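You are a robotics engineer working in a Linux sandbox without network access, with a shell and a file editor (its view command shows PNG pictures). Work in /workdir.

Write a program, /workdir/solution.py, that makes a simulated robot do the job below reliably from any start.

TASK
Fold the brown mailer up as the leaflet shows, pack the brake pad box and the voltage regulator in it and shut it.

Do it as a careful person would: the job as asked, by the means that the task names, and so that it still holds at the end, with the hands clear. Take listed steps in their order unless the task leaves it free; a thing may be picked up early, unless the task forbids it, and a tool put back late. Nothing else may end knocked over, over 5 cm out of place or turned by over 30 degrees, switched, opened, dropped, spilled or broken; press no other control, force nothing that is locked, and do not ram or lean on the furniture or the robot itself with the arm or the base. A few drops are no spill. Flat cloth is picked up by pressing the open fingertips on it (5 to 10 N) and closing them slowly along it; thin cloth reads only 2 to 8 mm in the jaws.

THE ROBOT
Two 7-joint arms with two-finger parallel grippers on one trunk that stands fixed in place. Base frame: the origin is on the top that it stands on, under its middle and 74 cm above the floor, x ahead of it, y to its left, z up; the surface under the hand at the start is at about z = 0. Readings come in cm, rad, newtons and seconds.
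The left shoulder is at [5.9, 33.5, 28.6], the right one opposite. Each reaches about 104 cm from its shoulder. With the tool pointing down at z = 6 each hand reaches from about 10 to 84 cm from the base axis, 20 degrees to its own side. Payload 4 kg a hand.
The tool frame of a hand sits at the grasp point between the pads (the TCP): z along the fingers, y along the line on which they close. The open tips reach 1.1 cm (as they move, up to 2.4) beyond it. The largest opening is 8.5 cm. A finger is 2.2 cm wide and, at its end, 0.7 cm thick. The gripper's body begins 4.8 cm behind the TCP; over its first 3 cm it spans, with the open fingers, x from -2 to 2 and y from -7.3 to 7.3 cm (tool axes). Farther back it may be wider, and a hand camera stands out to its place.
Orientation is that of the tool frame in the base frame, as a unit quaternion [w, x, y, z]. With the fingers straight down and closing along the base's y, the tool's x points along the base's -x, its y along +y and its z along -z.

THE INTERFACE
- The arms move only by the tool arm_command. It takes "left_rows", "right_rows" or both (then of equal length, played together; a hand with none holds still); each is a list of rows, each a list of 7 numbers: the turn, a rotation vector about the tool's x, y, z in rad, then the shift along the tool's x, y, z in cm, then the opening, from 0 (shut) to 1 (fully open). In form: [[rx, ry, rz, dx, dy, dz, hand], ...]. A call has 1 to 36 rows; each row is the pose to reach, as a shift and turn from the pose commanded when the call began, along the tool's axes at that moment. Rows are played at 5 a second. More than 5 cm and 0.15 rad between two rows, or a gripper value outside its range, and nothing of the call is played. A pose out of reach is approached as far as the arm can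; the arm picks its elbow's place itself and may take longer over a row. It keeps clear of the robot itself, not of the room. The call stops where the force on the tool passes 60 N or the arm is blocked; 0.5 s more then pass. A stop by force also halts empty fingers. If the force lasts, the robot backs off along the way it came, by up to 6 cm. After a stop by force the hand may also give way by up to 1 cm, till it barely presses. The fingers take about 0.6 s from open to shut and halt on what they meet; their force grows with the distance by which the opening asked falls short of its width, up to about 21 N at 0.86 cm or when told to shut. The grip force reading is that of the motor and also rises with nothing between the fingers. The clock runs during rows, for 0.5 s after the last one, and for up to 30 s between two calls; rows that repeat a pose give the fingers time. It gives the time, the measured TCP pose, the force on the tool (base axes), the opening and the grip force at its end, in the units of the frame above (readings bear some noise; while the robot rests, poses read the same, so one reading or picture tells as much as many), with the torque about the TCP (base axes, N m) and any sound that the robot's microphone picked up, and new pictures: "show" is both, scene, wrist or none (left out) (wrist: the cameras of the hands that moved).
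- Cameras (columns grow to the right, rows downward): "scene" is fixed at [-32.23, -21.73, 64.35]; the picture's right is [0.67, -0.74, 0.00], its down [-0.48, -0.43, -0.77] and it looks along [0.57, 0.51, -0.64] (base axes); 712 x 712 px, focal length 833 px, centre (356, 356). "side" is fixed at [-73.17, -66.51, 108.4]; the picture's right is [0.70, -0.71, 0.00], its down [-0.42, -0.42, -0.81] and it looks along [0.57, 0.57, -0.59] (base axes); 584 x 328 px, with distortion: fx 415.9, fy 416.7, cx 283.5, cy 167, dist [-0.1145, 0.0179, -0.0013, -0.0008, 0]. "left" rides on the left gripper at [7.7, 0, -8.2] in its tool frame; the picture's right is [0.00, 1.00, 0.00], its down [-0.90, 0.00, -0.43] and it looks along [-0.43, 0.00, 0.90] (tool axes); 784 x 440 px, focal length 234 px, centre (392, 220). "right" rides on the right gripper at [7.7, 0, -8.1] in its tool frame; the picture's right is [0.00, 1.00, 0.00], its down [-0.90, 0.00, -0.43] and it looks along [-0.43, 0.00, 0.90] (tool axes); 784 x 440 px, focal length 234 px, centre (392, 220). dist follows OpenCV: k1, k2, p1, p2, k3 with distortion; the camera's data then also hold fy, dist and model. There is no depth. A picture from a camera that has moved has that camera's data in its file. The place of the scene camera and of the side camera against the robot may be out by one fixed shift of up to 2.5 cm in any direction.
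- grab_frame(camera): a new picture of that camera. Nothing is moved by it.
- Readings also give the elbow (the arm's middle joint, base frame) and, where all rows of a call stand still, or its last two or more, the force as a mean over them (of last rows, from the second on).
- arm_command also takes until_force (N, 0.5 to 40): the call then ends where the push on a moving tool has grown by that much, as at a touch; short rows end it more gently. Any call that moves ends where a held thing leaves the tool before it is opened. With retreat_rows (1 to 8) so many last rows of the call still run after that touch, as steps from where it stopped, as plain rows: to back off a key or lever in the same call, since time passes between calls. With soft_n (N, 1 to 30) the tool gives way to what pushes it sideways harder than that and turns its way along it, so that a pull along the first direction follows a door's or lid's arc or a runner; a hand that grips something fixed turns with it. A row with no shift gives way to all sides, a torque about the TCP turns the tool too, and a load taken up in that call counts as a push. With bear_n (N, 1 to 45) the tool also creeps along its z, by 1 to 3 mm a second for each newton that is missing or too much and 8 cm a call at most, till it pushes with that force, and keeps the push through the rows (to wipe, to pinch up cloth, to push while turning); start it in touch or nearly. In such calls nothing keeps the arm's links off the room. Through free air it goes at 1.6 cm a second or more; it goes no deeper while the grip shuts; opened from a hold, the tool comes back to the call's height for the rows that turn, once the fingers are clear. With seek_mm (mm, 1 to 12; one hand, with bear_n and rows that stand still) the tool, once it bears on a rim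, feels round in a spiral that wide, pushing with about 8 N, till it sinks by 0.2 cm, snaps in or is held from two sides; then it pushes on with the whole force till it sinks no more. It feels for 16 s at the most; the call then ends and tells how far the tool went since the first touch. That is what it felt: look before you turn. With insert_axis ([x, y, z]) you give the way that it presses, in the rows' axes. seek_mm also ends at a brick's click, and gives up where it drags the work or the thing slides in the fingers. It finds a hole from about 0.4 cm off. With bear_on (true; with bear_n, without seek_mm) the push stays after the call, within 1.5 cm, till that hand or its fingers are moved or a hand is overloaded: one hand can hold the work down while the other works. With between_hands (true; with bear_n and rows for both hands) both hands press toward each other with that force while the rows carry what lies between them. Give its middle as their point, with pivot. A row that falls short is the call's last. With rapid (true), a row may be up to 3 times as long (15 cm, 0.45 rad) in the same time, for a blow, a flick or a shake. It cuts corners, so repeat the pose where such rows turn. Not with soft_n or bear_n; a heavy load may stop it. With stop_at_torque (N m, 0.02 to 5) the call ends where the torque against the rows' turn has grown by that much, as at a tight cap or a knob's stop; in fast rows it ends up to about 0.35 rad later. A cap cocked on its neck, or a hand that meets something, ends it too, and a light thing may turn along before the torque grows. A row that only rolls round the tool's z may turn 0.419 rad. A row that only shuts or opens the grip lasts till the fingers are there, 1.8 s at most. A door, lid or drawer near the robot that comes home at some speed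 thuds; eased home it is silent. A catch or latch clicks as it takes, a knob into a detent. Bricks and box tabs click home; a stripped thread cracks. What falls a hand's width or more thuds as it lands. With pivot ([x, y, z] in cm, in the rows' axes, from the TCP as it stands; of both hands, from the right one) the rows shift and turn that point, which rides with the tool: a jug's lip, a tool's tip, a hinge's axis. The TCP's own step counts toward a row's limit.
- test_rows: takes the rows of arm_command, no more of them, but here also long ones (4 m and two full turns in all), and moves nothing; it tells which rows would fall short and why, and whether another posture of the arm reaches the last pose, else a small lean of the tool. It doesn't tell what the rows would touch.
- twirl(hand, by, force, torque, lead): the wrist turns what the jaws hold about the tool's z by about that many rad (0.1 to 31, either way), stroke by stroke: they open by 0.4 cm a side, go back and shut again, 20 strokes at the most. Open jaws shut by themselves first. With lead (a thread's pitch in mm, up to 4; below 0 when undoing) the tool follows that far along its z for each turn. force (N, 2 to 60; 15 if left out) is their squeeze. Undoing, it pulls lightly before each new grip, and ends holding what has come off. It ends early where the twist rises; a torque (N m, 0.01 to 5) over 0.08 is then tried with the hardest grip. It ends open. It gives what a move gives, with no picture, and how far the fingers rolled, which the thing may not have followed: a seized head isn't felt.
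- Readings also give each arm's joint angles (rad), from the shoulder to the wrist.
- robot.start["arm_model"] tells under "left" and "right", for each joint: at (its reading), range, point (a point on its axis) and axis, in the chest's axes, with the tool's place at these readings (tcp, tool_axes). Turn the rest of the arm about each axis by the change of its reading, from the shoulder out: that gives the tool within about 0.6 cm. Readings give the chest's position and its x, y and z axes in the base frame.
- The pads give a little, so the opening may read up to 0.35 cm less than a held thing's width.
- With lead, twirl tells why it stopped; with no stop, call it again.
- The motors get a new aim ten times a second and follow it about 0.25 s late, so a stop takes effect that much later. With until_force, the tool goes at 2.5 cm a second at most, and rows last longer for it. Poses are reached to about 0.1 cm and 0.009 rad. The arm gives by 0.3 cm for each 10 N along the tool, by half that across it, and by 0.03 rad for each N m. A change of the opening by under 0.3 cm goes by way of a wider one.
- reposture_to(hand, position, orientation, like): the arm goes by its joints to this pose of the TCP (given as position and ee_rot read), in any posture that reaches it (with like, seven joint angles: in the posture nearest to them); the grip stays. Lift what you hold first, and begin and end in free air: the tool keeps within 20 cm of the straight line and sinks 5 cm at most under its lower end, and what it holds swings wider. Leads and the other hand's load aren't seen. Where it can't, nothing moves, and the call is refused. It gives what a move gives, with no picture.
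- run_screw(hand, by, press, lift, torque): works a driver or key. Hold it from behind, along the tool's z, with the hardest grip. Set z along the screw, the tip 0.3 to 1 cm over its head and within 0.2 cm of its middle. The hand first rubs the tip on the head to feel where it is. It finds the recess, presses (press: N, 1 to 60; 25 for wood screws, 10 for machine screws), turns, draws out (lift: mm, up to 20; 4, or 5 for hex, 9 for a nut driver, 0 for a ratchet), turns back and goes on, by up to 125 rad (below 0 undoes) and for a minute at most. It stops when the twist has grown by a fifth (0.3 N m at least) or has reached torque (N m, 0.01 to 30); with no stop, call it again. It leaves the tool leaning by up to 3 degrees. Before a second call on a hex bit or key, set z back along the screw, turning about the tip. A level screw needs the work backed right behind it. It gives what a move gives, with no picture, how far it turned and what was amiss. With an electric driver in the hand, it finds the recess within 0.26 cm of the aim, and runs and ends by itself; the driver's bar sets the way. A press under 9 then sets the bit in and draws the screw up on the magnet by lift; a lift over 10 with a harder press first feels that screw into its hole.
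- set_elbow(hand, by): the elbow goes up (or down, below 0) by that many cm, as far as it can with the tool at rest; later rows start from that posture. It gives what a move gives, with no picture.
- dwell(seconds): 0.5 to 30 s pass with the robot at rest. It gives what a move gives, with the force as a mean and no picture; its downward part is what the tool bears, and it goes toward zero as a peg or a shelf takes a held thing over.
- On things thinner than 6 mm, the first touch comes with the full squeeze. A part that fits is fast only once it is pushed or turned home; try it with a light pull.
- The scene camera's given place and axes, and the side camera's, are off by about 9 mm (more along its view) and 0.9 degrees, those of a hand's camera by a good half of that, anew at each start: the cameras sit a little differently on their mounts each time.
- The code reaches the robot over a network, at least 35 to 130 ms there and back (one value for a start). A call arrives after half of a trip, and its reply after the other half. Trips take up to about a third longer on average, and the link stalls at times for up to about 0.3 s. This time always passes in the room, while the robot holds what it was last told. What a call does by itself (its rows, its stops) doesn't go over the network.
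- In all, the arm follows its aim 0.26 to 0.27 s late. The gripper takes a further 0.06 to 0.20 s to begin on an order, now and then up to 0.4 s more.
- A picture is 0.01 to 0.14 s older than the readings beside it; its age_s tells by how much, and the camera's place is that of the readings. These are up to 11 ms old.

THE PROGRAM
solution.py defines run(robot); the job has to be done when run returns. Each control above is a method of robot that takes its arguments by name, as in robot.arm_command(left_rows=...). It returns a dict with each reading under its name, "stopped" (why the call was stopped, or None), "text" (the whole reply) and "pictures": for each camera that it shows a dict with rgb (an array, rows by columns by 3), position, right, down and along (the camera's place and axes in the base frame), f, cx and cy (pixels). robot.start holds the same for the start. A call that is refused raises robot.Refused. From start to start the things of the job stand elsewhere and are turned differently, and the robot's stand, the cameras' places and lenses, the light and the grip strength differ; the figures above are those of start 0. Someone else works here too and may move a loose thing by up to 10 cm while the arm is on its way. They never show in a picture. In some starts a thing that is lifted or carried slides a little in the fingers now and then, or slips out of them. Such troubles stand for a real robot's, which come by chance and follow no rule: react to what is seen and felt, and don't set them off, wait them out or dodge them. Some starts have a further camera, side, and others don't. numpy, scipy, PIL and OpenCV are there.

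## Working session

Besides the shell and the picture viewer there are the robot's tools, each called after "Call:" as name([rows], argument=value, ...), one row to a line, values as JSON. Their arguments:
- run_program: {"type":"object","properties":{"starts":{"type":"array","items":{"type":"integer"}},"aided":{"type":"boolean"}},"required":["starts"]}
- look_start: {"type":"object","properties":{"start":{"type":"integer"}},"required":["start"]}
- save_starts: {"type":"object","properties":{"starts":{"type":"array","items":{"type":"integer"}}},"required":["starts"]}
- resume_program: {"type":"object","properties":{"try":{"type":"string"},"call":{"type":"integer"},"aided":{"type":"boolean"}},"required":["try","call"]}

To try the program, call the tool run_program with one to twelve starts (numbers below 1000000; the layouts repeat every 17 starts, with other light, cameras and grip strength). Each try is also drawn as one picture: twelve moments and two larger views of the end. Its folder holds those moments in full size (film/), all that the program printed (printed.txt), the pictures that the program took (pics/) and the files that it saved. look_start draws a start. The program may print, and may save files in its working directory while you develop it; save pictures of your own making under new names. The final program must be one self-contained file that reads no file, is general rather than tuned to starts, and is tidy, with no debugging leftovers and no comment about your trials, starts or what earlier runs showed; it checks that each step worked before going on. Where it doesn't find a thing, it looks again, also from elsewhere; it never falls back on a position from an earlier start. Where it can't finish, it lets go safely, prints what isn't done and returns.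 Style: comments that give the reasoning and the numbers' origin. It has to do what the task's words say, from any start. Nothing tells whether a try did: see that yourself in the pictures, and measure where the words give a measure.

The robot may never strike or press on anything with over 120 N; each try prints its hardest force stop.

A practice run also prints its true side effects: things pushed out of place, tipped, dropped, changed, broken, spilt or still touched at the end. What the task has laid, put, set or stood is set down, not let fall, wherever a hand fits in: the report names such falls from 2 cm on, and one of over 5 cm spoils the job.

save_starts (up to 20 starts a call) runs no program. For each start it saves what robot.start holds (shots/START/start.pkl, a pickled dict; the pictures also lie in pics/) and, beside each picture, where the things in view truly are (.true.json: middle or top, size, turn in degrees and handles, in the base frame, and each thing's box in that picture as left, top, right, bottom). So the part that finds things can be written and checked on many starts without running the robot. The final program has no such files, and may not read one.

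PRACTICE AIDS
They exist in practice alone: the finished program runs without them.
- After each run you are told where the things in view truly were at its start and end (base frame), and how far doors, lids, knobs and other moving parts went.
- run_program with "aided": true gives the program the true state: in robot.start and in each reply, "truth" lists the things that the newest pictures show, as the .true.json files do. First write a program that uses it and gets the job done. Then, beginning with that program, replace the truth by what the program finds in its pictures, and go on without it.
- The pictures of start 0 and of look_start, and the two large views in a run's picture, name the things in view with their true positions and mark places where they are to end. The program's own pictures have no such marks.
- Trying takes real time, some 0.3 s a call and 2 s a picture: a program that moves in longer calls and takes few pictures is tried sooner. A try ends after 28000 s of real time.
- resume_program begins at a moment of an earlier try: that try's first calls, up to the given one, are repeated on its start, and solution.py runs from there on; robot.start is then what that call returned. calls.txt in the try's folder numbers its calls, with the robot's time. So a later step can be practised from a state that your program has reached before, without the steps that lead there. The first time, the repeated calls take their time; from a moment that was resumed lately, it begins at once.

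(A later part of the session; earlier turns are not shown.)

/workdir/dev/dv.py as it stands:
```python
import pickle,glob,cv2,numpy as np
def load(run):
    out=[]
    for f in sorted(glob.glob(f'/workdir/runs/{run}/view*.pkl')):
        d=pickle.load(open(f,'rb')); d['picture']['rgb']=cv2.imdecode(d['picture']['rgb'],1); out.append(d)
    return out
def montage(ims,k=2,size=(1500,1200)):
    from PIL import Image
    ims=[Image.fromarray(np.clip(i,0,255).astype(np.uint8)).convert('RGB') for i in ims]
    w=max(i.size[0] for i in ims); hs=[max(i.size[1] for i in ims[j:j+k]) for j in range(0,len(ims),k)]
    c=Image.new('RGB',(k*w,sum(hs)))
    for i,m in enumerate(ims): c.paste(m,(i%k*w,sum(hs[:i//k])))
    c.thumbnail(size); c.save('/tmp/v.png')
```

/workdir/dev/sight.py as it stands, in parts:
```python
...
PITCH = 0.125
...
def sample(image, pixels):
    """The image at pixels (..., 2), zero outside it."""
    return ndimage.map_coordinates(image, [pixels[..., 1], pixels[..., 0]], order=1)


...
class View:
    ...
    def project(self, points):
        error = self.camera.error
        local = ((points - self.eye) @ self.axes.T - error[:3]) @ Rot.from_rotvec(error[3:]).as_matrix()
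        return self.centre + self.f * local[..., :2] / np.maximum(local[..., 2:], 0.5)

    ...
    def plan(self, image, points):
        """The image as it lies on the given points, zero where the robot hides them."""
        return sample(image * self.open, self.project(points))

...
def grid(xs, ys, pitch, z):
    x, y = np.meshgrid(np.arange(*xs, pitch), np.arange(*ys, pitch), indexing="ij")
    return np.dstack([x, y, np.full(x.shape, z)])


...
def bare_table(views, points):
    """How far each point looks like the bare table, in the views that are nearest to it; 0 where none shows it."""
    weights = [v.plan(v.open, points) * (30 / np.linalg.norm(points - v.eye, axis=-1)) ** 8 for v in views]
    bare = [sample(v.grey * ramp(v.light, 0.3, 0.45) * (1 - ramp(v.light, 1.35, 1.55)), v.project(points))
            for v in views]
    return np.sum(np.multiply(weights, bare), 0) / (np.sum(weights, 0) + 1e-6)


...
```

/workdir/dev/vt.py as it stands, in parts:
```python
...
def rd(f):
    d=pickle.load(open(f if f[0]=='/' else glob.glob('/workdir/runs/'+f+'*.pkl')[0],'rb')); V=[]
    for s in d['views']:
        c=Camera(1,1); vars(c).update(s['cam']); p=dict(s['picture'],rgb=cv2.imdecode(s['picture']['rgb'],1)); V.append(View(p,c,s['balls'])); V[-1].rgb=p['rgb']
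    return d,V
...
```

```bash
cd /workdir/dev && cat dbg.py B L
```

```text
# ---------------------------------------------------------------- development hooks (not part of the final file)
import builtins, inspect, pickle, time as _time
_LOG=open('log.txt','w')
def log(*a): builtins.print(*a,file=_LOG,flush=True)
def print(*a): log('PRINT',*a); builtins.print(*a)
SHORT={'front wall':'F','back wall':'B','lid':'L','tuck flap':'T','left front ear':'lFe','right front ear':'rFe','left back ear':'lBe','right back ear':'rBe','left outer wall':'lO','left wall top':'lT','left inner wall':'lI','right outer wall':'rO','right wall top':'rT','right inner wall':'rI','left lid wing':'lW','right lid wing':'rW'}
PIV={'front wall':(-5.14,0),'back wall':(5.16,0),'left outer wall':(0.02,8.82),'right outer wall':(0.02,-8.82)}
def true_state(r):
    T={t['name']:t for t in r.get('truth',[])}
    ang={v:T['brown mailer '+k]['now'] for k,v in SHORT.items() if 'brown mailer '+k in T}
    m=T.get('brown mailer')
    if not m: return None,ang,T
    c=np.array(m['centre'][:2]); z=np.exp(1j*np.radians(m['yaw']+90))*30
    for k,q in PIV.items():
        if 'brown mailer '+k in T:
            d=np.array(T['brown mailer '+k]['pivot'][:2])-c; z+=complex(*d)*complex(*q).conjugate()
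    return np.array([c[0],c[1],np.degrees(np.angle(z))]),ang,T
_last={}
def truth_text(r):
    p,ang,T=true_state(r)
    if p is None: return ''
    s=f"box {p[0]:.1f} {p[1]:.1f} {p[2]:.0f}"+(f" tilt {T['brown mailer']['tilt']}" if T['brown mailer']['tilt'] else '')
    if s==_last.get('box'): s=''
    else: _last['box']=s
    for k,v in ang.items():
        if abs(v-_last.get(k,0))>=2: s+=f' {k}={v:.0f}'; _last[k]=v
    for k in ('brake pad box','voltage regulator','mailer leaflet'):
        if k in T:
            c=np.array(T[k]['centre'])
            if np.linalg.norm(c-_last.setdefault(k,c))>.45: s+=f" {k[:5]} {c} {T[k]['yaw']}"; _last[k]=c
    return s
def where():
    f=inspect.currentframe(); st=[]
    while f:
        if f.f_code.co_filename==where.__code__.co_filename and f.f_code.co_name not in('where','move','move_both','shift','_play','play','<lambda>','<listcomp>','_ways'): st.append(f'{f.f_code.co_name}:{f.f_lineno}')
        f=f.f_back
    return st
def _play(self,paths,_f=Robot.play,**o):
    k=_f(self,paths,**o); n=self.now; s=f"{CALLS[0]} {where()[0]}"
    for h,p in paths.items():
        got=self.pose(h); e=got.p-p[-1].p; F=self.force(h); r=np.linalg.norm(rotvec(p[-1].R.T@got.R))
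        s+=f" {h[0].upper()} {got.p.round(1)}"+(f" err{e.round(2)}" if np.linalg.norm(e)>.2 else '')+(f" rot{r:.2f}" if r>.025 else '')+(f" F{F.round()}" if np.linalg.norm(F)>2.2 else '')+f" w{got.gap:.2f}"
    extra=[l for l in n['text'].split('\n') if not l.startswith(('left_','right_','time','chest','left joints allow','right joints allow','stopped'))]
    st=(n['stopped'] or '')
    log(' ',re.sub(r'\.(?=[ \]])|(?<=[ \[]) +','',s),'touch' if 'as was asked' in st else 'STOP '+st[8:90] if st else '',' '.join(extra)[:260],'|',truth_text(n))
    return k
Robot.play=_play
def _ways(self,hand,poses,_f=Robot.ways):
    w=_f(self,hand,poses)
    if w[0][0]<.1 and where()[0].startswith('travel'): log('ROOM',hand,where()[1],round(w[0][0],2))
    return w
Robot.ways=_ways
SAVED=[]; CALLS=[0]; OVERRIDE=False; FROM=None; UPTO=None; TRUTH={}
class Counted:
    def __init__(s,r): s.r=r; s.start=r.start; s.Refused=r.Refused
    def __getattr__(s,k):
        def f(**o):
            out=getattr(s.r,k)(**o); CALLS[0]+=1
            TRUTH.update({t['name']:t for t in out.get('truth',[])})
            if k=='reposture_to' and out['stopped']: log('REPOSTURE',out['stopped'][:150])
            return out
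        return f
def truth(): return true_state({'truth':list(TRUTH.values())})
def _vinit(self,picture,camera,balls,_f=View.__init__):
    _f(self,picture,camera,balls); p=dict(picture); p['rgb']=cv2.imencode('.png',np.asarray(p['rgb'],np.uint8))[1]
    SAVED.append(dict(picture=p,cam=dict(vars(camera)),balls=balls))
View.__init__=_vinit
def true_dict():
    p,ang,T=truth()
    if p is None: return None
    return dict({k.replace(' flap','').replace('lid wing','wing'):ang.get(v,np.nan) for k,v in SHORT.items()},x=p[0],y=p[1],yaw=p[2])
ABBR={k.replace(' flap','').replace('lid wing','wing'):v for k,v in SHORT.items()}
def dump(kind,**more):
    pickle.dump(dict(more,views=SAVED[:],truth=true_dict(),things=dict(TRUTH),where=where()),open(f'{kind}{CALLS[0]:04d}.pkl','wb')); SAVED.clear()
QUAL=[0]
def fit_outline(*a,_f=fit_outline):
    out=_f(*a); QUAL.append(round(float(out[1]),2)); return out
def _look(self,views=None,_f=Job.look,**ranges):
    before=dict(self.state); QUAL.clear(); SAVED[:]=SAVED[-len(views):] if views else []; t0=_time.time()
    try: seen=_f(self,views,**ranges)
    finally: dump('look',state=before,ranges=ranges)
    t=true_dict()
    s=f"  {CALLS[0]} LOOK q{QUAL} {seen['x']:.1f} {seen['y']:.1f} {seen['yaw']:.0f} "+' '.join(f'{ABBR[k]}={seen[k]:.0f}' for k in ranges)
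    if t:
        s+=' ERR '+' '.join(f"{seen[k]-t[k]:.2f}" for k in ('x','y','yaw'))+' '+' '.join(f'{ABBR[k]}{seen[k]-t[k]:+.0f}' for k in CREASES if abs(seen[k]-t[k])>(3 if k in ranges else 9))
        if OVERRIDE: self.state.update({k:t[k] for k in ('x','y','yaw',*ranges)})
    log(s); return seen
Job.look=_look
def _spot(self,item,*a,_f=Job.spot_item):
    SAVED.clear(); before=vars(item.place)
    try: out=_f(self,item,*a)
    finally: dump('item',name=item.name,before=before)
    t=TRUTH.get(item.name); P=item.place
    log(f"  {CALLS[0]} ITEM {P.x:.1f} {P.y:.1f} {P.yaw}",f"ERR {P.local(t['centre'])[:2].round(2)} {(P.yaw-t['yaw']+90)%180-90}" if t else ''); return out
Job.spot_item=_spot
def _survey(self,_f=Job.survey):
    try: _f(self)
    finally: dump('survey')
    t=true_dict(); f=lambda P:f'({P.x:.1f} {P.y:.1f} {P.yaw:.0f})'
    log('  SURVEY',QUAL[-1],f(self.box),[round(float(self.state[k]-t[k]),2) for k in ('x','y','yaw')] if t else '','leaflet',f(self.leaflet),'work',f(self.work),[f(i.place)+'>'+f(i.spot) for i in self.items])
Job.survey=_survey
def plain(a):
    if isinstance(a,(Pose,Place,Camera)): return (type(a).__name__,dict(vars(a)))
    if isinstance(a,Item): return ('Item',plain(dict(vars(a),matcher=a.matcher.__name__)))
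    if isinstance(a,dict): return {k:plain(v) for k,v in a.items()}
    return [plain(v) for v in a] if isinstance(a,list) else a
def rich(a):
    if isinstance(a,tuple) and len(a)==2 and isinstance(a[0],str) and a[0] in('Pose','Place','Camera','Item'):
        o=object.__new__(globals()[a[0]]); vars(o).update(rich(a[1]))
        if a[0]=='Item': o.matcher=globals()[o.matcher]
        return o
    if isinstance(a,dict): return {k:rich(v) for k,v in a.items()}
    return [rich(v) for v in a] if isinstance(a,list) else a
def _steps(self,_f=Job.steps):
    out=_f(self)
    if FROM:
        import base64
        d=rich(pickle.loads(base64.b64decode(FROM))); out=out[[s[0] for s in out].index(d.pop('step')):]; self.bot.aim=d.pop('aim'); CALLS[0]=d.pop('calls'); vars(self).update(d)
    return out
def _attempt(self,name,*a,_f=Job.attempt):
    pickle.dump(plain(dict({k:v for k,v in vars(self).items() if k!='bot'},aim=self.bot.aim,step=name,calls=CALLS[0])),open(f'step{CALLS[0]:04d}.pkl','wb'))
    log('STEP',CALLS[0],name,self.bot.now['time'],round(_time.time()-_T0))
    return False if UPTO and UPTO in name else _f(self,name,*a)
Job.attempt=_attempt
def _seat(self,item,*a,_f=Job.seat):
    SAVED.clear(); out=_f(self,item,*a); P=self.bot.pose(item.hand); dump('seat',name=item.name,hand=vars(P)); t=TRUTH.get(item.name)
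    log(f'  {CALLS[0]} SEAT {out:.2f}',f"true {-(t['centre']-P.p)@P.R[:,0]:.2f}" if t else ''); return out
Job.seat=_seat
Job.steps=_steps; _T0=_time.time()
def run(robot,_f=run):
    import traceback
    try: _f(Counted(robot))
    except Exception: log(traceback.format_exc()); raise
    finally:
        t=true_dict(); log('END',CALLS[0],round(_time.time()-_T0),' '.join(f'{ABBR.get(k,k)}={v:.0f}' for k,v in (t or {}).items()))
#!/usr/bin/env python3
# B [o] [from=RUN:CALL] [upto=text] : build ../solution.py with the development hooks
import sys,glob,base64,py_compile
d='/workdir/dev/'; s=''.join(open(d+f+'.py').read() for f in ('core','sight','paths','steps','dbg'))
for a in sys.argv[1:]:
    if a=='o': s+='OVERRIDE=True\n'
    elif a.startswith('upto='): s+=f'UPTO={a[5:]!r}\n'
    elif a.startswith('from='):
        r,c=a[5:].split(':'); s+=f"FROM={base64.b64encode(open(f'/workdir/runs/{r}/step{int(c):04d}.pkl','rb').read())!r}\n"
    else: s+=open(d+a).read()
open('/workdir/solution.py','w').write(s); py_compile.compile('/workdir/solution.py',doraise=True)
#!/usr/bin/env python3
# L [RUN[_startN]] [a:b] : summary of the logs, or all lines of calls a..b
import sys,glob,re
a=sys.argv[1:]; last=sorted(glob.glob('/workdir/runs/*'))[-1].split('/')[-1][:3]
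run=a.pop(0) if a and ':' not in a[0] else last
if run.startswith('s'): run=last+'_start'+run[1:]
for d in sorted(glob.glob(f'/workdir/runs/{run}') or glob.glob(f'/workdir/runs/{run}_*')):
    L=[re.sub(r' \| ?$','',re.sub(' +',' ',l.rstrip())) for l in open(d+'/log.txt')]; print('==',d[14:])
    if a:
        lo,hi=map(int,a[0].split(':')); n=0
        for l in L:
            m=re.match(r'(STEP)? (\d+) ',l); n=int(m[2]) if m else n
            if lo<=n<=hi and not re.match(r' \d+ (park|travel|views_from|approach):[^|]*w[\d.]+ *$',l): print(l[:230])
        continue
    E=[(max(abs(float(m[3])),abs(float(m[4])),abs(float(m[5]))/6),m[1]) for l in L for m in [re.match(r' (\d+) LOOK q(\[.*\]).* ERR (\S+) (\S+) (\S+)',l)] if m]
    Q=[(max(eval(m[2])),m[1]) for l in L for m in [re.match(r' (\d+) LOOK q(\[.*?\])',l)] if m]
    print(' steps',*[l.split()[1] for l in L if l.startswith('STEP')],'| worst looks',[(round(e,2),c) for e,c in sorted(E)[-3:]],sorted(Q)[:3])
    for i,l in enumerate(L):
        if l.startswith(('PRINT','END','Traceback','REPOSTURE')) or 'Error' in l or 'out of reach' in l or 'STOP' in l and 'left the tool' not in l: print(l[:230])
```

```bash
cd /workdir/dev && ./L s0 29:50; echo; ./L s1 314:325; echo; ./L s11 269:280
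```

```text
== 046_start0
STEP 29 set the brake pad box aside 104.9 153
 33 spot_item:905 R [36.7 4.1 20.8] w8.50
 35 spot_item:905 R [36.7 12.1 20.8] w8.50
 36 ITEM 32.0 4.2 188 ERR [ 0.08 -0.16] 0.0
 41 spot_item:905 R [36.9 4.2 20.8] w8.50
 43 spot_item:905 R [37 12.2 20.8] w8.50
 44 ITEM 32.0 4.2 188 ERR [ 0.08 -0.16] 0.0
 49 spot_item:905 R [36.9 4.3 20.8] w8.50

== 046_start1
STEP 314 pack the voltage regulator 801.0 1211
 315 lift:268 L [28.4 23.2 3.6] err[0.05 -0.06 -1.16] w0.01
 321 spot_item:905 L [48 68.4 20.8] w8.50
 323 spot_item:905 L [47.9 76.5 20.8] w8.50
 325 spot_item:905 L [47.8 60.4 20.8] err[-0.2 0.02 0 ] w8.50
PRINT Trying to pack the voltage regulator: the voltage regulator is not to be seen

== 046_start11
STEP 269 pack the voltage regulator 720.9 1105
 270 lift:268 L [27.6 23.5 3.6] err[0.02 0.17 -1.19] w0.00
 271 park:285 L [33.7 47.6 23.7] err[-0.29 -0.39 -0.28] w0.00 | T=4
ROOM left pick:934 0.0
 276 spot_item:905 L [47.2 69.9 21 ] err[-0.17 0 0.24] w8.50
 278 spot_item:905 L [47.4 78 21 ] err[0.23 0.14 -0.07] w8.50
 280 spot_item:905 L [47.4 61.8 20.9] err[-0.03 -0.22 -0.07] w8.50
```

```bash
cd /workdir/dev && grep -n "volta" ../runs/046_start1/log.txt | cut -c1-220 | head -20; echo; grep -n "volta" ../runs/046_start11/log.txt | cut -c1-220 | head -20; grep -n SURVEY ../runs/046_*/log.txt | cut -c1-220; ls ../runs/046_start1 | head -80 | tr '\n' ' '
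```

```text
15:STEP 19 set the voltage regulator aside 49.5 119
19:  24 pick:940 L [33.2 38.2 2.8] w6.21   |  volta [29.  42.9  0.9] 146.0
31:  38 set_down:952 L [43.6 68.4 4.4] w4.38   |  volta [43.1 68.4  2.5] -180.0
32:  39 set_down:953 L [43.6 68.4 2.8] w4.38   |  volta [43.1 68.4  0.9] -180.0
33:  40 let_go:1040 L [44.2 68.3 5.7] w6.37  heard: thud, thud |  volta [ 43.2  68.4 -73.1] -179.0
261:STEP 314 pack the voltage regulator 801.0 1211
269:PRINT Trying to pack the voltage regulator: the voltage regulator is not to be seen
289:PRINT Trying to pack the voltage regulator: the voltage regulator is not to be seen
306:PRINT Trying to pack the voltage regulator: the voltage regulator is not to be seen
323:PRINT Trying to pack the voltage regulator: the voltage regulator is not to be seen
324:PRINT Not done: pack the voltage regulator; pack the brake pad box; shut the lid

15:STEP 19 set the voltage regulator aside 50.7 109
21:  26 set_down:952 L [42.9 70.1 4.2] err[-0.01 0.23 -0.14] w4.41   |  volta [42.3 70.1  2.1] 180.0
22:  27 set_down:953 L [42.8 69.7 3.1] err[-0.06 -0.22 0.24] w4.41   |  volta [42.2 69.7  1. ] 180.0
23:  28 let_go:1040 L [43.6 69.7 6 ] w6.41  heard: thud, thud |  volta [ 42.3  69.7 -73.1] -180.0
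228:STEP 269 pack the voltage regulator 720.9 1105
243:PRINT Trying to pack the voltage regulator: the voltage regulator is not to be seen
263:PRINT Trying to pack the voltage regulator: the voltage regulator is not to be seen
280:PRINT Trying to pack the voltage regulator: the voltage regulator is not to be seen
297:PRINT Trying to pack the voltage regulator: the voltage regulator is not to be seen
298:PRINT Not done: pack the voltage regulator; pack the brake pad box; shut the lid
../runs/046_start0/log.txt:13:  SURVEY 0.92 (7.5 15.8 15) [-0.0, -0.24, 0.11] leaflet (40.6 19.0 2) work (28.3 17.5 0) ['(26.2 45.5 345)>(34.0 46.5 0)', '(31.8 4.1 189)>(34.0 -11.5 0)']
../runs/046_start1/log.txt:14:  SURVEY 0.97 (14.1 12.8 11) [-0.06, -0.01, -0.26] leaflet (42.4 20.4 0) work (28.3 17.5 0) ['(32.0 38.8 150)>(43.0 68.4 0)', '(28.8 -4.5 334)>(34.0 -11.5 0)']
../runs/046_start11/log.txt:14:  SURVEY 0.95 (14.5 16.1 25) [0.2, -0.07, 0.0] leaflet (42.1 20.3 6) work (28.3 17.5 0) ['(26.5 38.1 171)>(42.4 69.9 0)', '(34.1 -12.1 277)>(34.0 -11.5 0)']
../runs/046_start5/log.txt:13:  SURVEY 0.94 (5.6 17.8 3) [0.12, -0.24, 0.02] leaflet (41.7 16.4 5) work (28.3 17.5 0) ['(22.9 37.0 259)>(30.0 46.5 0)', '(22.5 -6.2 185)>(34.0 -11.5 0)']
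../runs/046_start6/log.txt:13:  SURVEY 0.98 (12.9 15.8 4) [0.07, 0.06, -0.05] leaflet (42.2 16.8 3) work (28.3 17.5 0) ['(18.9 41.9 27)>(34.0 46.5 0)', '(30.9 -2.1 320)>(34.0 -11.5 0)']
../runs/046_start8/log.txt:13:  SURVEY 0.97 (10.0 16.8 27) [0.19, -0.09, 0.2] leaflet (42.6 18.9 9) work (28.3 17.5 0) ['(30.4 37.5 309)>(34.0 46.5 0)', '(32.0 -1.0 266)>(34.0 -11.5 0)']
calls.txt film film.png item0022.pkl item0030.pkl item0034.pkl item0044.pkl item0326.pkl log.txt look0057.pkl look0066.pkl look0071.pkl look0080.pkl look0107.pkl look0119.pkl look0144.pkl look0152.pkl look0171.pkl look0177.pkl look0189.pkl look0203.pkl look0212.pkl look0226.pkl look0234.pkl look0240.pkl look0249.pkl look0261.pkl look0286.pkl look0295.pkl look0340.pkl look0365.pkl look0390.pkl pics printed.txt solution.py step0000.pkl step0019.pkl step0041.pkl step0051.pkl step0138.pkl step0172.pkl step0183.pkl step0195.pkl step0218.pkl step0255.pkl step0279.pkl step0314.pkl survey0019.pkl 
```

```bash
cd /workdir/dev && cat VL t2.py vt.py
```

```text
#!/usr/bin/env python3
exec(open('/workdir/dev/vt.py').read())
ims=[]
for f in sys.argv[1:]:
    d,V=rd(f); t={k:np.nan_to_num(v) for k,v in (d['truth'] or d.get('state') or {}).items()}; ims+=[overlay(v,t) for v in V]
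montage(ims,1 if len(ims)==1 else 2 if len(ims)<5 else 3,(1800,1300))
exec(open('/workdir/dev/vt.py').read())
for f in sorted(sum([glob.glob(f'/workdir/runs/{r}*/item*.pkl') for r in sys.argv[1:]],[])):
    d,V=rd(f); t=d['things'].get(d['name']); t0=time.time()
    sc,P=find_item(V,regulator_match if 'volt' in d['name'] else brake_box_match,d['before']['o'],14)
    print(f[14:],d['name'][:5],round(sc,2),(P.local(t['centre'])[:2].round(2),(P.yaw-t['yaw']+90)%180-90) if t else '',round(time.time()-t0,1))
import os,sys,time,pickle,glob; os.chdir('/tmp')
for f in ('core','sight','paths','steps'): exec(compile(open(f'/workdir/dev/{f}.py').read(),f+'.py','exec'))
sys.path.insert(0,'/workdir/dev')
from dv import montage
def rd(f):
    d=pickle.load(open(f if f[0]=='/' else glob.glob('/workdir/runs/'+f+'*.pkl')[0],'rb')); V=[]
    for s in d['views']:
        c=Camera(1,1); vars(c).update(s['cam']); p=dict(s['picture'],rgb=cv2.imdecode(s['picture']['rgb'],1)); V.append(View(p,c,s['balls'])); V[-1].rgb=p['rgb']
    return d,V
def overlay(v,state=None,zoom=1):
    im=v.rgb*(0.55+0.45*v.open[...,None])*1.2; im=cv2.resize(np.clip(im,0,255).astype(np.uint8),None,fx=zoom,fy=zoom,interpolation=cv2.INTER_CUBIC)
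    if state:
        flat,p,n=v.outline(panel_frames(state)); m=v.card_edge(p,n,3)
        for q,e in zip(p,m): cv2.circle(im,tuple(np.int32(((q+.5)*zoom-.5)*4)),5,(0,255,0) if abs(e)<1 else (255,255,0) if abs(e)<2 else (255,0,0),-1,shift=2)
    return im
```

```bash
cd /workdir/dev && cat > t4.py <<'E'
exec(open('/workdir/dev/vt.py').read())
ims=[]
for f in sys.argv[1:]:
    d,V=rd(f+'/survey')
    points = grid((-10, 55), (-40, 80), PITCH, 0.3)
    b=bare_table(V,points)
    w=[v.plan(v.open, points) * (30 / np.linalg.norm(points - v.eye, axis=-1)) ** 8 for v in V]
    rgb=np.dstack([np.sum([wi*sample(v.rgb[...,k].astype(float),v.project(points)) for v,wi in zip(V,w)],0)/(np.sum(w,0)+1e-6) for k in range(3)])
    ims+=[np.uint8(rgb)[::-1,::-1].copy(),np.uint8(np.dstack([b]*3)*255)[::-1,::-1].copy()]
montage(ims,2,(1800,1300))
E
python3 t4.py 046_start1 046_start11; cp /tmp/v.png /tmp/a.png; ./VL 046_start0/item0036
```

```text
(no output)
```

View /tmp/a.png

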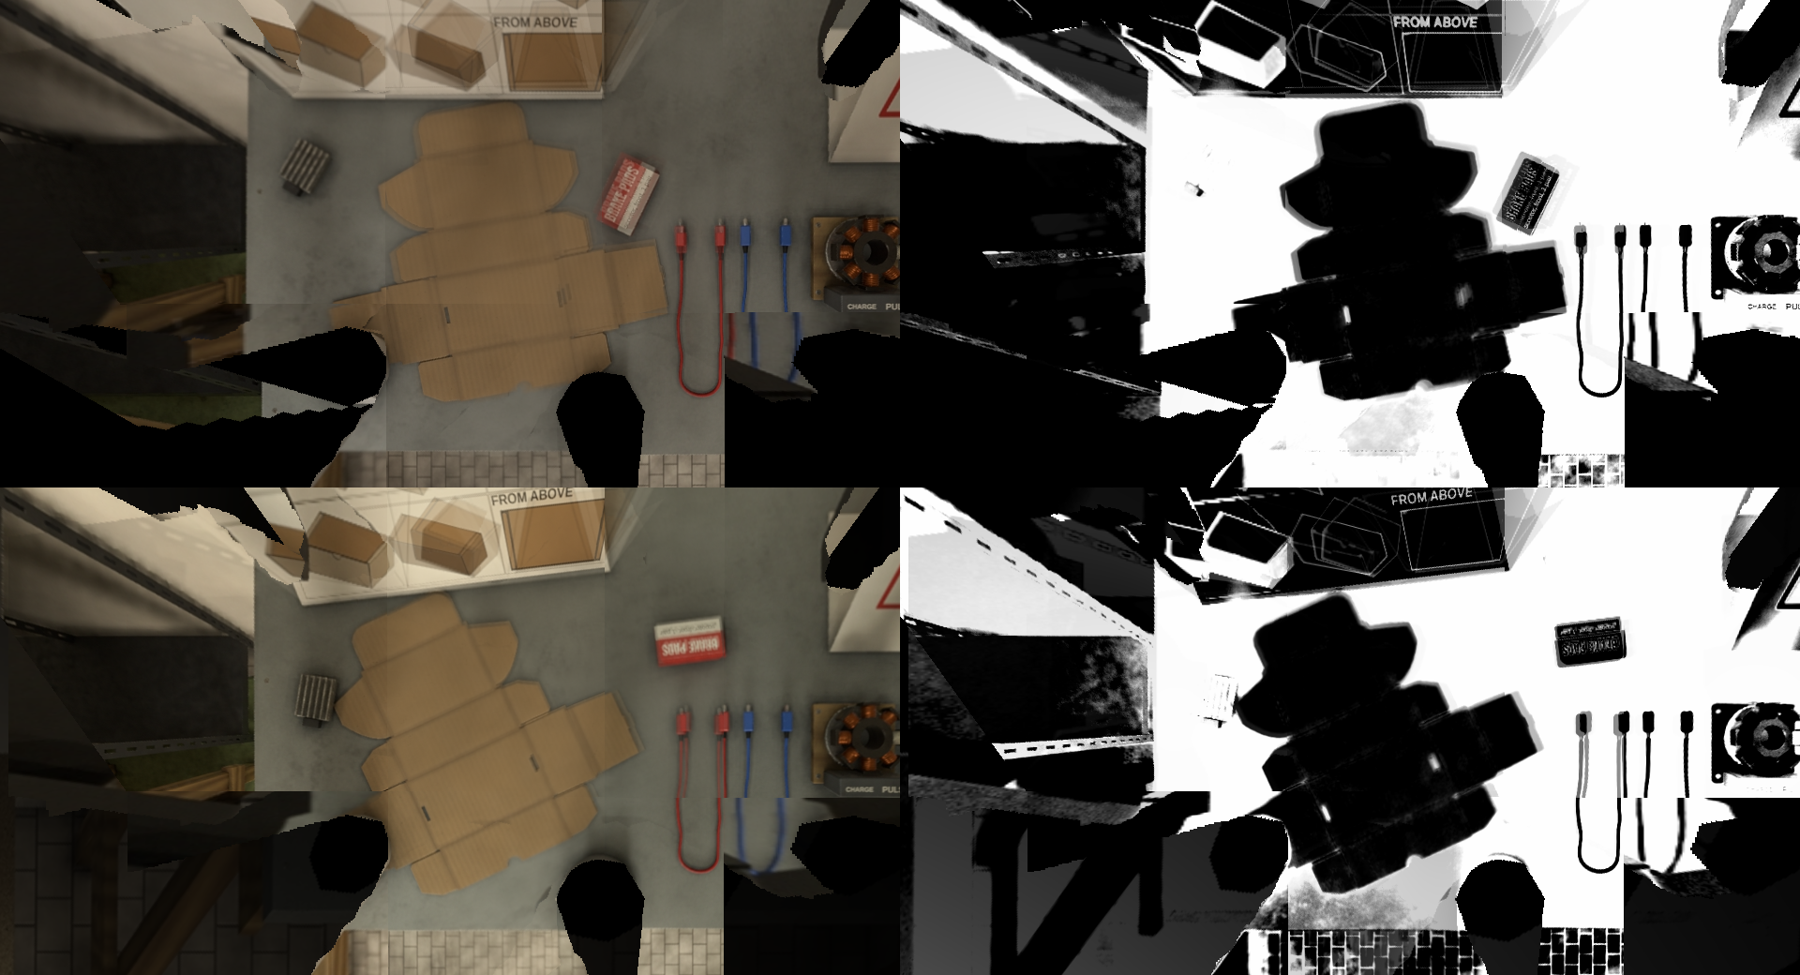

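View /tmp/v.png

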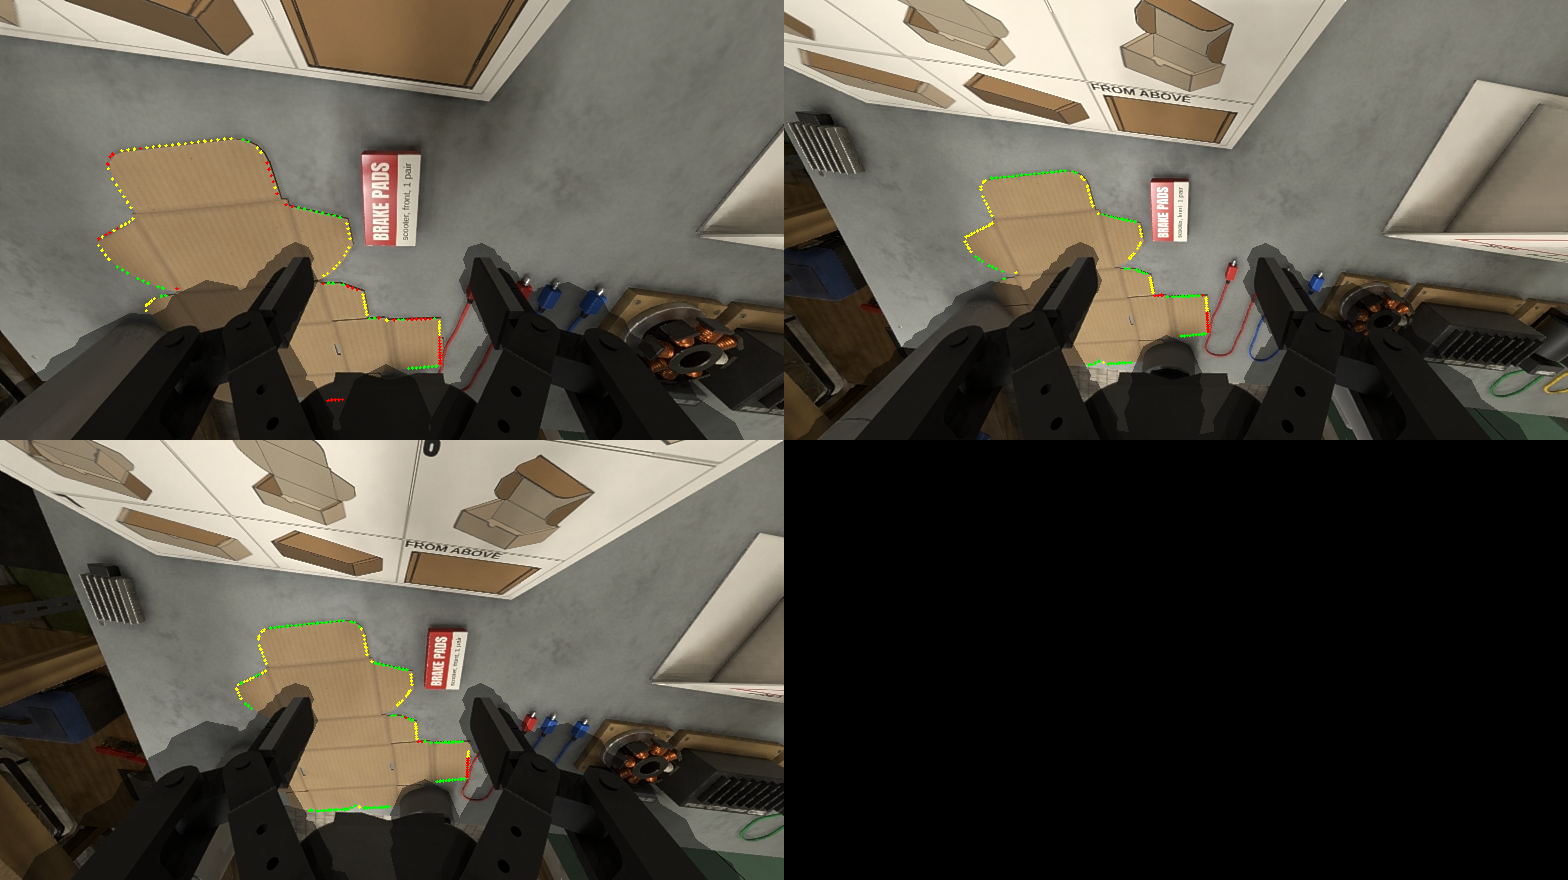

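```bash
cd /workdir/dev && ./L s8 200:270 | cut -c1-170
```

```text
== 046_start8
 200 park:285 L [33.9 47.9 24 ] w4.49 | L=-22
STEP 200 roll over the left side wall 547.7 874
 203 travel:312 L [30.9 42 10.4] w0.02 | box 28.6 18.3 -0
 206 LOOK q[0.75] 28.8 18.5 0 ERR 0.21 0.24 0.10 lBe+15 rBe-12
 208 catch_edge:1086 L [31 42.3 3 ] w0.02 | box 28.6 18.3 0
 209 catch_edge:1087 L [31.1 42.5 2.4] err[0.08 0.04 0.52] w0.02 touch
 210 catch_edge:1089 L [31 41.8 2.4] err[0.01 1.46 -0.01] w0.02 touch
 211 catch_edge:1092 L [31 41.6 2.4] w0.02
 212 catch_edge:1092 L [31.1 41.3 2.4] err[0.04 0.24 -0.04] F[-1 6 1] w0.02
 213 catch_edge:1092 L [31.1 41.3 2.5] err[0.07 0.38 0.05] F[-1 9 0] w0.02
 214 lift:1101 L [31.8 41.3 3.2] err[0.04 0.31 0.06] F[-2 9 1] w0.02 | lT=4 lI=5
 215 lift:1107 L [32 41.8 2.5] w0.02 | box 28.6 18.3 -0 lO=6
 216 raise_flap:1123 L [32 41.6 2.5] F[0 2 3] w0.02
 217 side_wall:1241 L [29.8 29.8 12.3] w0.02 | B=82 lFe=88 lBe=88 lO=83
 218 side_wall:1241 L [29.9 26.1 11.3] F[0 2 2] w0.02 | lFe=105 lBe=98 lO=91 lT=29 lI=13
 219 side_wall:1242 L [29.9 26.4 3.7] err[-0 -0.21 0.07] F[-1 -4 3] w2.44 | lFe=90 lBe=89 lO=89 lT=86 lI=80
 220 side_wall:1244 L [29.9 26.8 3.7] F[0 -1 7] w0.93 | lT=70 lI=110
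 221 side_wall:1247 L [29.9 26.8 10.6] w1.79
 222 side_wall:1251 L [29.9 26.8 9.3] w0.00
 223 side_wall:1254 L [29.9 26.8 9.2] F[-3 1 27] w0.00
 224 side_wall:1254 L [29.9 26.8 9.1] F[-5 2 42] w0.00
 225 side_wall:1254 L [30 26.8 9.1] F[-5 2 41] w0.00
 226 side_wall:1254 L [30 26.8 9.1] F[-3 4 41] w0.00
 227 lift:268 L [29.8 26.9 9.8] err[-0.13 0.07 -1.28] w0.00 | lBe=87 lO=52 lT=45 lI=65
PRINT Trying to roll over the left side wall: the left side wall's tab did not click home
 229 let_go:1040 R [30.2 10 1.8] err[0.09 -0.17 -6.47] w8.50 STOP in row 7 (right hand): the held thing left the tool; the commanded pose is now the | box 28.6 18.1 -0
 230 let_go:1040 R [30 10.1 8.4] w8.50
 237 park:285 L [34.1 48.1 24.1] w8.50 | box 28.6 18.1 -1
 239 travel:312 L [32.7 35.5 20 ] w8.50 | box 28.6 18.1 0
 242 park:285 L [33.8 48.3 23.9] err[-0.2 0.26 -0.12] w8.50 | box 28.6 18.1 -1
 243 LOOK q[0.7, 0.69] 28.8 18.3 -0 lO=53 ERR 0.18 0.20 0.19 lT+40 lI+25 rBe-11
 245 travel:312 R [30.4 10.8 9.4] w8.50 | box 28.6 18.1 -0
 248 LOOK q[0.71] 28.8 18.5 -0 ERR 0.25 0.45 0.09 lT+35 lI+25 rBe-12
 250 bear:1014 R [30.4 11 1.8] w8.50
 251 bear:1016 R [30.3 11.2 1.3] err[0.01 0.14 -0.43] F[-3 -6 26] w8.50
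 257 LOOK q[0.83] 28.8 18.6 -0 ERR 0.23 0.55 0.12 lT+43 lI+25 rBe-10
 259 raise_flap:1114 L [31.2 42.5 2.9] w0.00
 260 raise_flap:1123 L [32.1 41.9 2.6] F[-1 1 3] w0.00 | box 28.6 18.2 -0
 261 side_wall:1241 L [29.8 29.9 12.3] w0.00
 262 side_wall:1241 L [29.9 26.2 11.2] w0.00
 263 side_wall:1242 L [29.8 25.7 6.6] err[-0.22 -0.96 2.98] rot0.19 F[-1 -0 6] w4.20 STOP in row 26 (left hand): the force on the tool passed its limit at 72 N (the readi
PRINT Trying to roll over the left side wall: stopped in row 26 (left hand): the force on the tool passed its limit at 72 N (the readings are from after the stop); the co
 264 let_go:1040 L [30.2 27.3 13.3] w5.69 stops so far: 1, the hardest at 72 N | lFe=102 lBe=87 lO=44 lT=46 lI=65
 265 park:285 L [33.9 47.8 24.1] err[-0.12 -0.16 0.06] w5.69 stops so far: 1, the hardest at 72 N
 266 let_go:1040 R [30.3 11.4 8.2] w8.50 stops so far: 1, the hardest at 72 N
 267 park:285 R [32.8 -10 24.1] w8.50 stops so far: 1, the hardest at 72 N
 269 travel:312 R [24.8 3.6 19.8] err[-0.08 -0.1 -0.17] w8.50 stops so far: 1, the hardest at 72 N
 270 views_from:821 R [24.8 3.5 19.8] err[-0.05 -0.13 -0.15] w8.50 stops so far: 1, the hardest at 72 N
```

```bash
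cd /workdir/dev && for s in 1 5 6 11; do echo == $s; grep -E "side_wall" ../runs/046_start$s/log.txt | sed 's/  */ /g' | cut -c1-170; done
```

```text
== 1
 271 side_wall:1241 L [29.2 29.7 12.3] w0.00 | B=85 lFe=88 lBe=88 lO=84
 272 side_wall:1241 L [29.4 26 11.3] w0.00 | lFe=102 lBe=101 lO=91 lT=30 lI=13
 273 side_wall:1242 L [29.5 26.2 3.8] F[-2 -3 4] w2.44 | lFe=90 lBe=90 lO=89 lT=92 lI=71
 274 side_wall:1244 L [29.5 26.8 3.8] err[-0.01 0.21 0.16] F[-0 3 7] w0.93 | lT=72 lI=109
 275 side_wall:1247 L [29.4 26.6 10.5] w1.84 | lI=106
 276 side_wall:1251 L [29.4 26.7 9.2] w0.01 | lT=75
 277 side_wall:1254 L [29.4 26.6 9 ] err[-0.08 -0.02 -0.34] F[-3 0 26] w0.01 heard: click | lT=92 lI=87
 306 side_wall:1241 R [29.5 6.7 12.3] w0.00 | box 28.5 18.1 1 rBe=88 rO=84
 307 side_wall:1241 R [29.5 10.3 11.3] F[-1 -2 0] w0.00 | rBe=101 rO=91 rT=30 rI=13
 308 side_wall:1242 R [29.5 10.2 3.9] err[0.07 0.25 0.27] F[0 2 4] w2.42 | rFe=90 rBe=90 rO=89 rT=92 rI=70
 309 side_wall:1244 R [29.5 9.6 3.9] err[0.09 -0.08 0.32] F[0 -3 7] w0.93 | rT=72 rI=109
 310 side_wall:1247 R [29.6 9.7 10.6] w1.84 | rT=74 rI=105
 311 side_wall:1251 R [29.4 9.7 9.3] w0.01 | 
 312 side_wall:1254 R [29.4 9.9 8.9] err[0 0.24 -0.39] F[-4 -4 24] w0.01 heard: click | rT=92 rI=87
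== 5
 235 side_wall:1241 L [29.5 30.2 12.4] w0.01 | lFe=88 lBe=88 lO=83
 236 side_wall:1241 L [29.7 26.5 11.3] err[0.19 0.06 0.06] F[-1 2 1] w0.01 | lFe=99 lBe=99 lO=91 lT=30 lI=13
 237 side_wall:1242 L [29.8 26.6 3.9] err[0.2 -0.24 0.22] F[-1 -5 5] w2.44 | lFe=89 lBe=89 lO=89 lT=93 lI=70
 238 side_wall:1244 L [29.8 27.2 3.9] err[0.22 0.1 0.3 ] F[-1 1 9] w0.93 | lT=71 lI=109
 239 side_wall:1247 L [29.9 27.1 10.6] err[0.32 0.01 0.04] w1.82 | lT=73 lI=106
 240 side_wall:1251 L [29.3 27.1 9.2] err[-0.26 0 -0.04] w0.01 | box 28.5 18.7 -0
 241 side_wall:1254 L [29.4 27 9 ] err[0.06 -0.09 -0.3 ] F[-3 -0 26] w0.01 heard: click | lT=92 lI=87
 270 side_wall:1241 R [29.3 7 12.4] w0.01 | rBe=88 rO=84
 271 side_wall:1241 R [29.3 10.8 11.2] F[1 -2 2] w0.01 | rBe=99 rO=91 rT=31 rI=13
 272 side_wall:1242 R [29.3 10.6 3.9] err[-0.01 0.21 0.27] F[-0 2 6] w2.45 | rFe=90 rBe=90 rT=93 rI=70
 273 side_wall:1244 R [29.3 10 3.9] err[0 -0.13 0.32] F[-1 -5 10] w0.91 | box 28.4 18.5 -1 rT=71 rI=109
 274 side_wall:1247 R [29.3 10.1 10.7] w1.79 | rT=73 rI=106
 275 side_wall:1251 R [29.2 10.1 9.3] w0.00 | 
 276 side_wall:1254 R [29.2 10.3 8.9] err[-0.09 0.19 -0.4 ] F[-4 -4 24] w0.00 heard: click | rT=92 rI=87
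== 6
 250 side_wall:1241 L [29.4 30.1 12.4] w0.02 | lFe=88 lBe=88 lO=83 lT=5
 251 side_wall:1241 L [29.6 26.4 11.3] F[0 3 0] w0.02 | lFe=99 lBe=98 lO=91 lT=30 lI=13
 252 side_wall:1242 L [29.6 26.5 3.9] err[-0.03 -0.3 0.23] F[-3 -8 8] w2.46 | B=85 lFe=89 lBe=89 lT=95 lI=67
 253 side_wall:1244 L [29.6 27.1 3.9] err[-0.03 0.06 0.3 ] F[-1 -0 10] w0.94 | lT=74 lI=106
 254 side_wall:1247 L [29.6 27 10.6] w1.80 | lI=104
 255 side_wall:1251 L [29.6 27.1 9.3] w0.00 | 
 256 side_wall:1254 L [29.6 26.9 8.9] err[-0.01 -0.1 -0.35] F[-3 -1 26] w0.00 heard: click | lT=94 lI=85
 285 side_wall:1241 R [29.6 6.7 12.4] w0.00 | rBe=88 rO=84
 286 side_wall:1241 R [29.5 10.4 11.2] w0.00 | rBe=98 rO=91 rT=30 rI=13
 287 side_wall:1242 R [29.6 10.3 4 ] err[0.02 0.34 0.31] F[-1 4 4] w2.45 | rFe=89 rBe=89 rT=94 rI=68
 288 side_wall:1244 R [29.6 9.7 4 ] err[0.04 -0.02 0.4 ] F[0 -1 8] w0.93 | rT=72 rI=108
 289 side_wall:1247 R [29.6 9.8 10.6] w1.85 | rT=74 rI=105
 290 side_wall:1251 R [29.6 9.8 9.2] w0.01 | 
 291 side_wall:1254 R [29.6 10 8.9] err[-0 0.26 -0.39] F[-4 -5 24] w0.01 heard: click | rT=94 rI=86
== 11
 226 side_wall:1241 L [29 30.2 12.3] err[-0.07 0.2 -0.06] w0.03 | lFe=88 lBe=88 lO=82
 227 side_wall:1241 L [29.1 26.6 11.1] err[-0.03 0.28 -0.12] w0.03 | lFe=93 lBe=92 lO=90 lT=30 lI=13
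 228 side_wall:1242 L [29.2 26.4 3.9] err[0.01 -0.35 0.22] F[-1 -6 7] w2.58 | F=86 lFe=89 lBe=89 lT=97 lI=64
 229 side_wall:1244 L [29.3 27 3.9] err[0.05 0.02 0.3 ] F[-1 3 9] w0.93 | lT=71 lI=109
 230 side_wall:1247 L [29.2 26.8 10.8] err[-0.06 -0.21 0.16] w1.83 | lT=77 lI=102
 231 side_wall:1251 L [29.4 27 9.2] w0.00 | 
 232 side_wall:1254 L [29.3 27 8.9] err[0.11 -0.02 -0.36] F[-3 0 27] w0.00 heard: click | lT=95 lI=84
 261 side_wall:1241 R [28.6 6.9 12.4] w0.02 | rFe=88 rO=83
 262 side_wall:1241 R [28.6 10.5 11.2] w0.02 | rFe=98 rO=91 rT=30 rI=13
 263 side_wall:1242 R [28.4 10.6 4 ] err[-0.06 0.4 0.37] F[-0 7 4] w2.52 | rFe=89 rBe=89 rT=97 rI=64
 264 side_wall:1244 R [28.4 10 4 ] err[-0.01 0.03 0.43] F[-2 0 9] w0.94 | rT=72 rI=109
 265 side_wall:1247 R [28.4 10 10.7] w1.83 | rT=76 rI=104
 266 side_wall:1251 R [28.6 9.9 9.3] w0.00 | 
 267 side_wall:1254 R [28.6 10.1 8.9] err[0.14 0.17 -0.39] F[-3 -5 24] w0.00 heard: click | rT=94 rI=85
```

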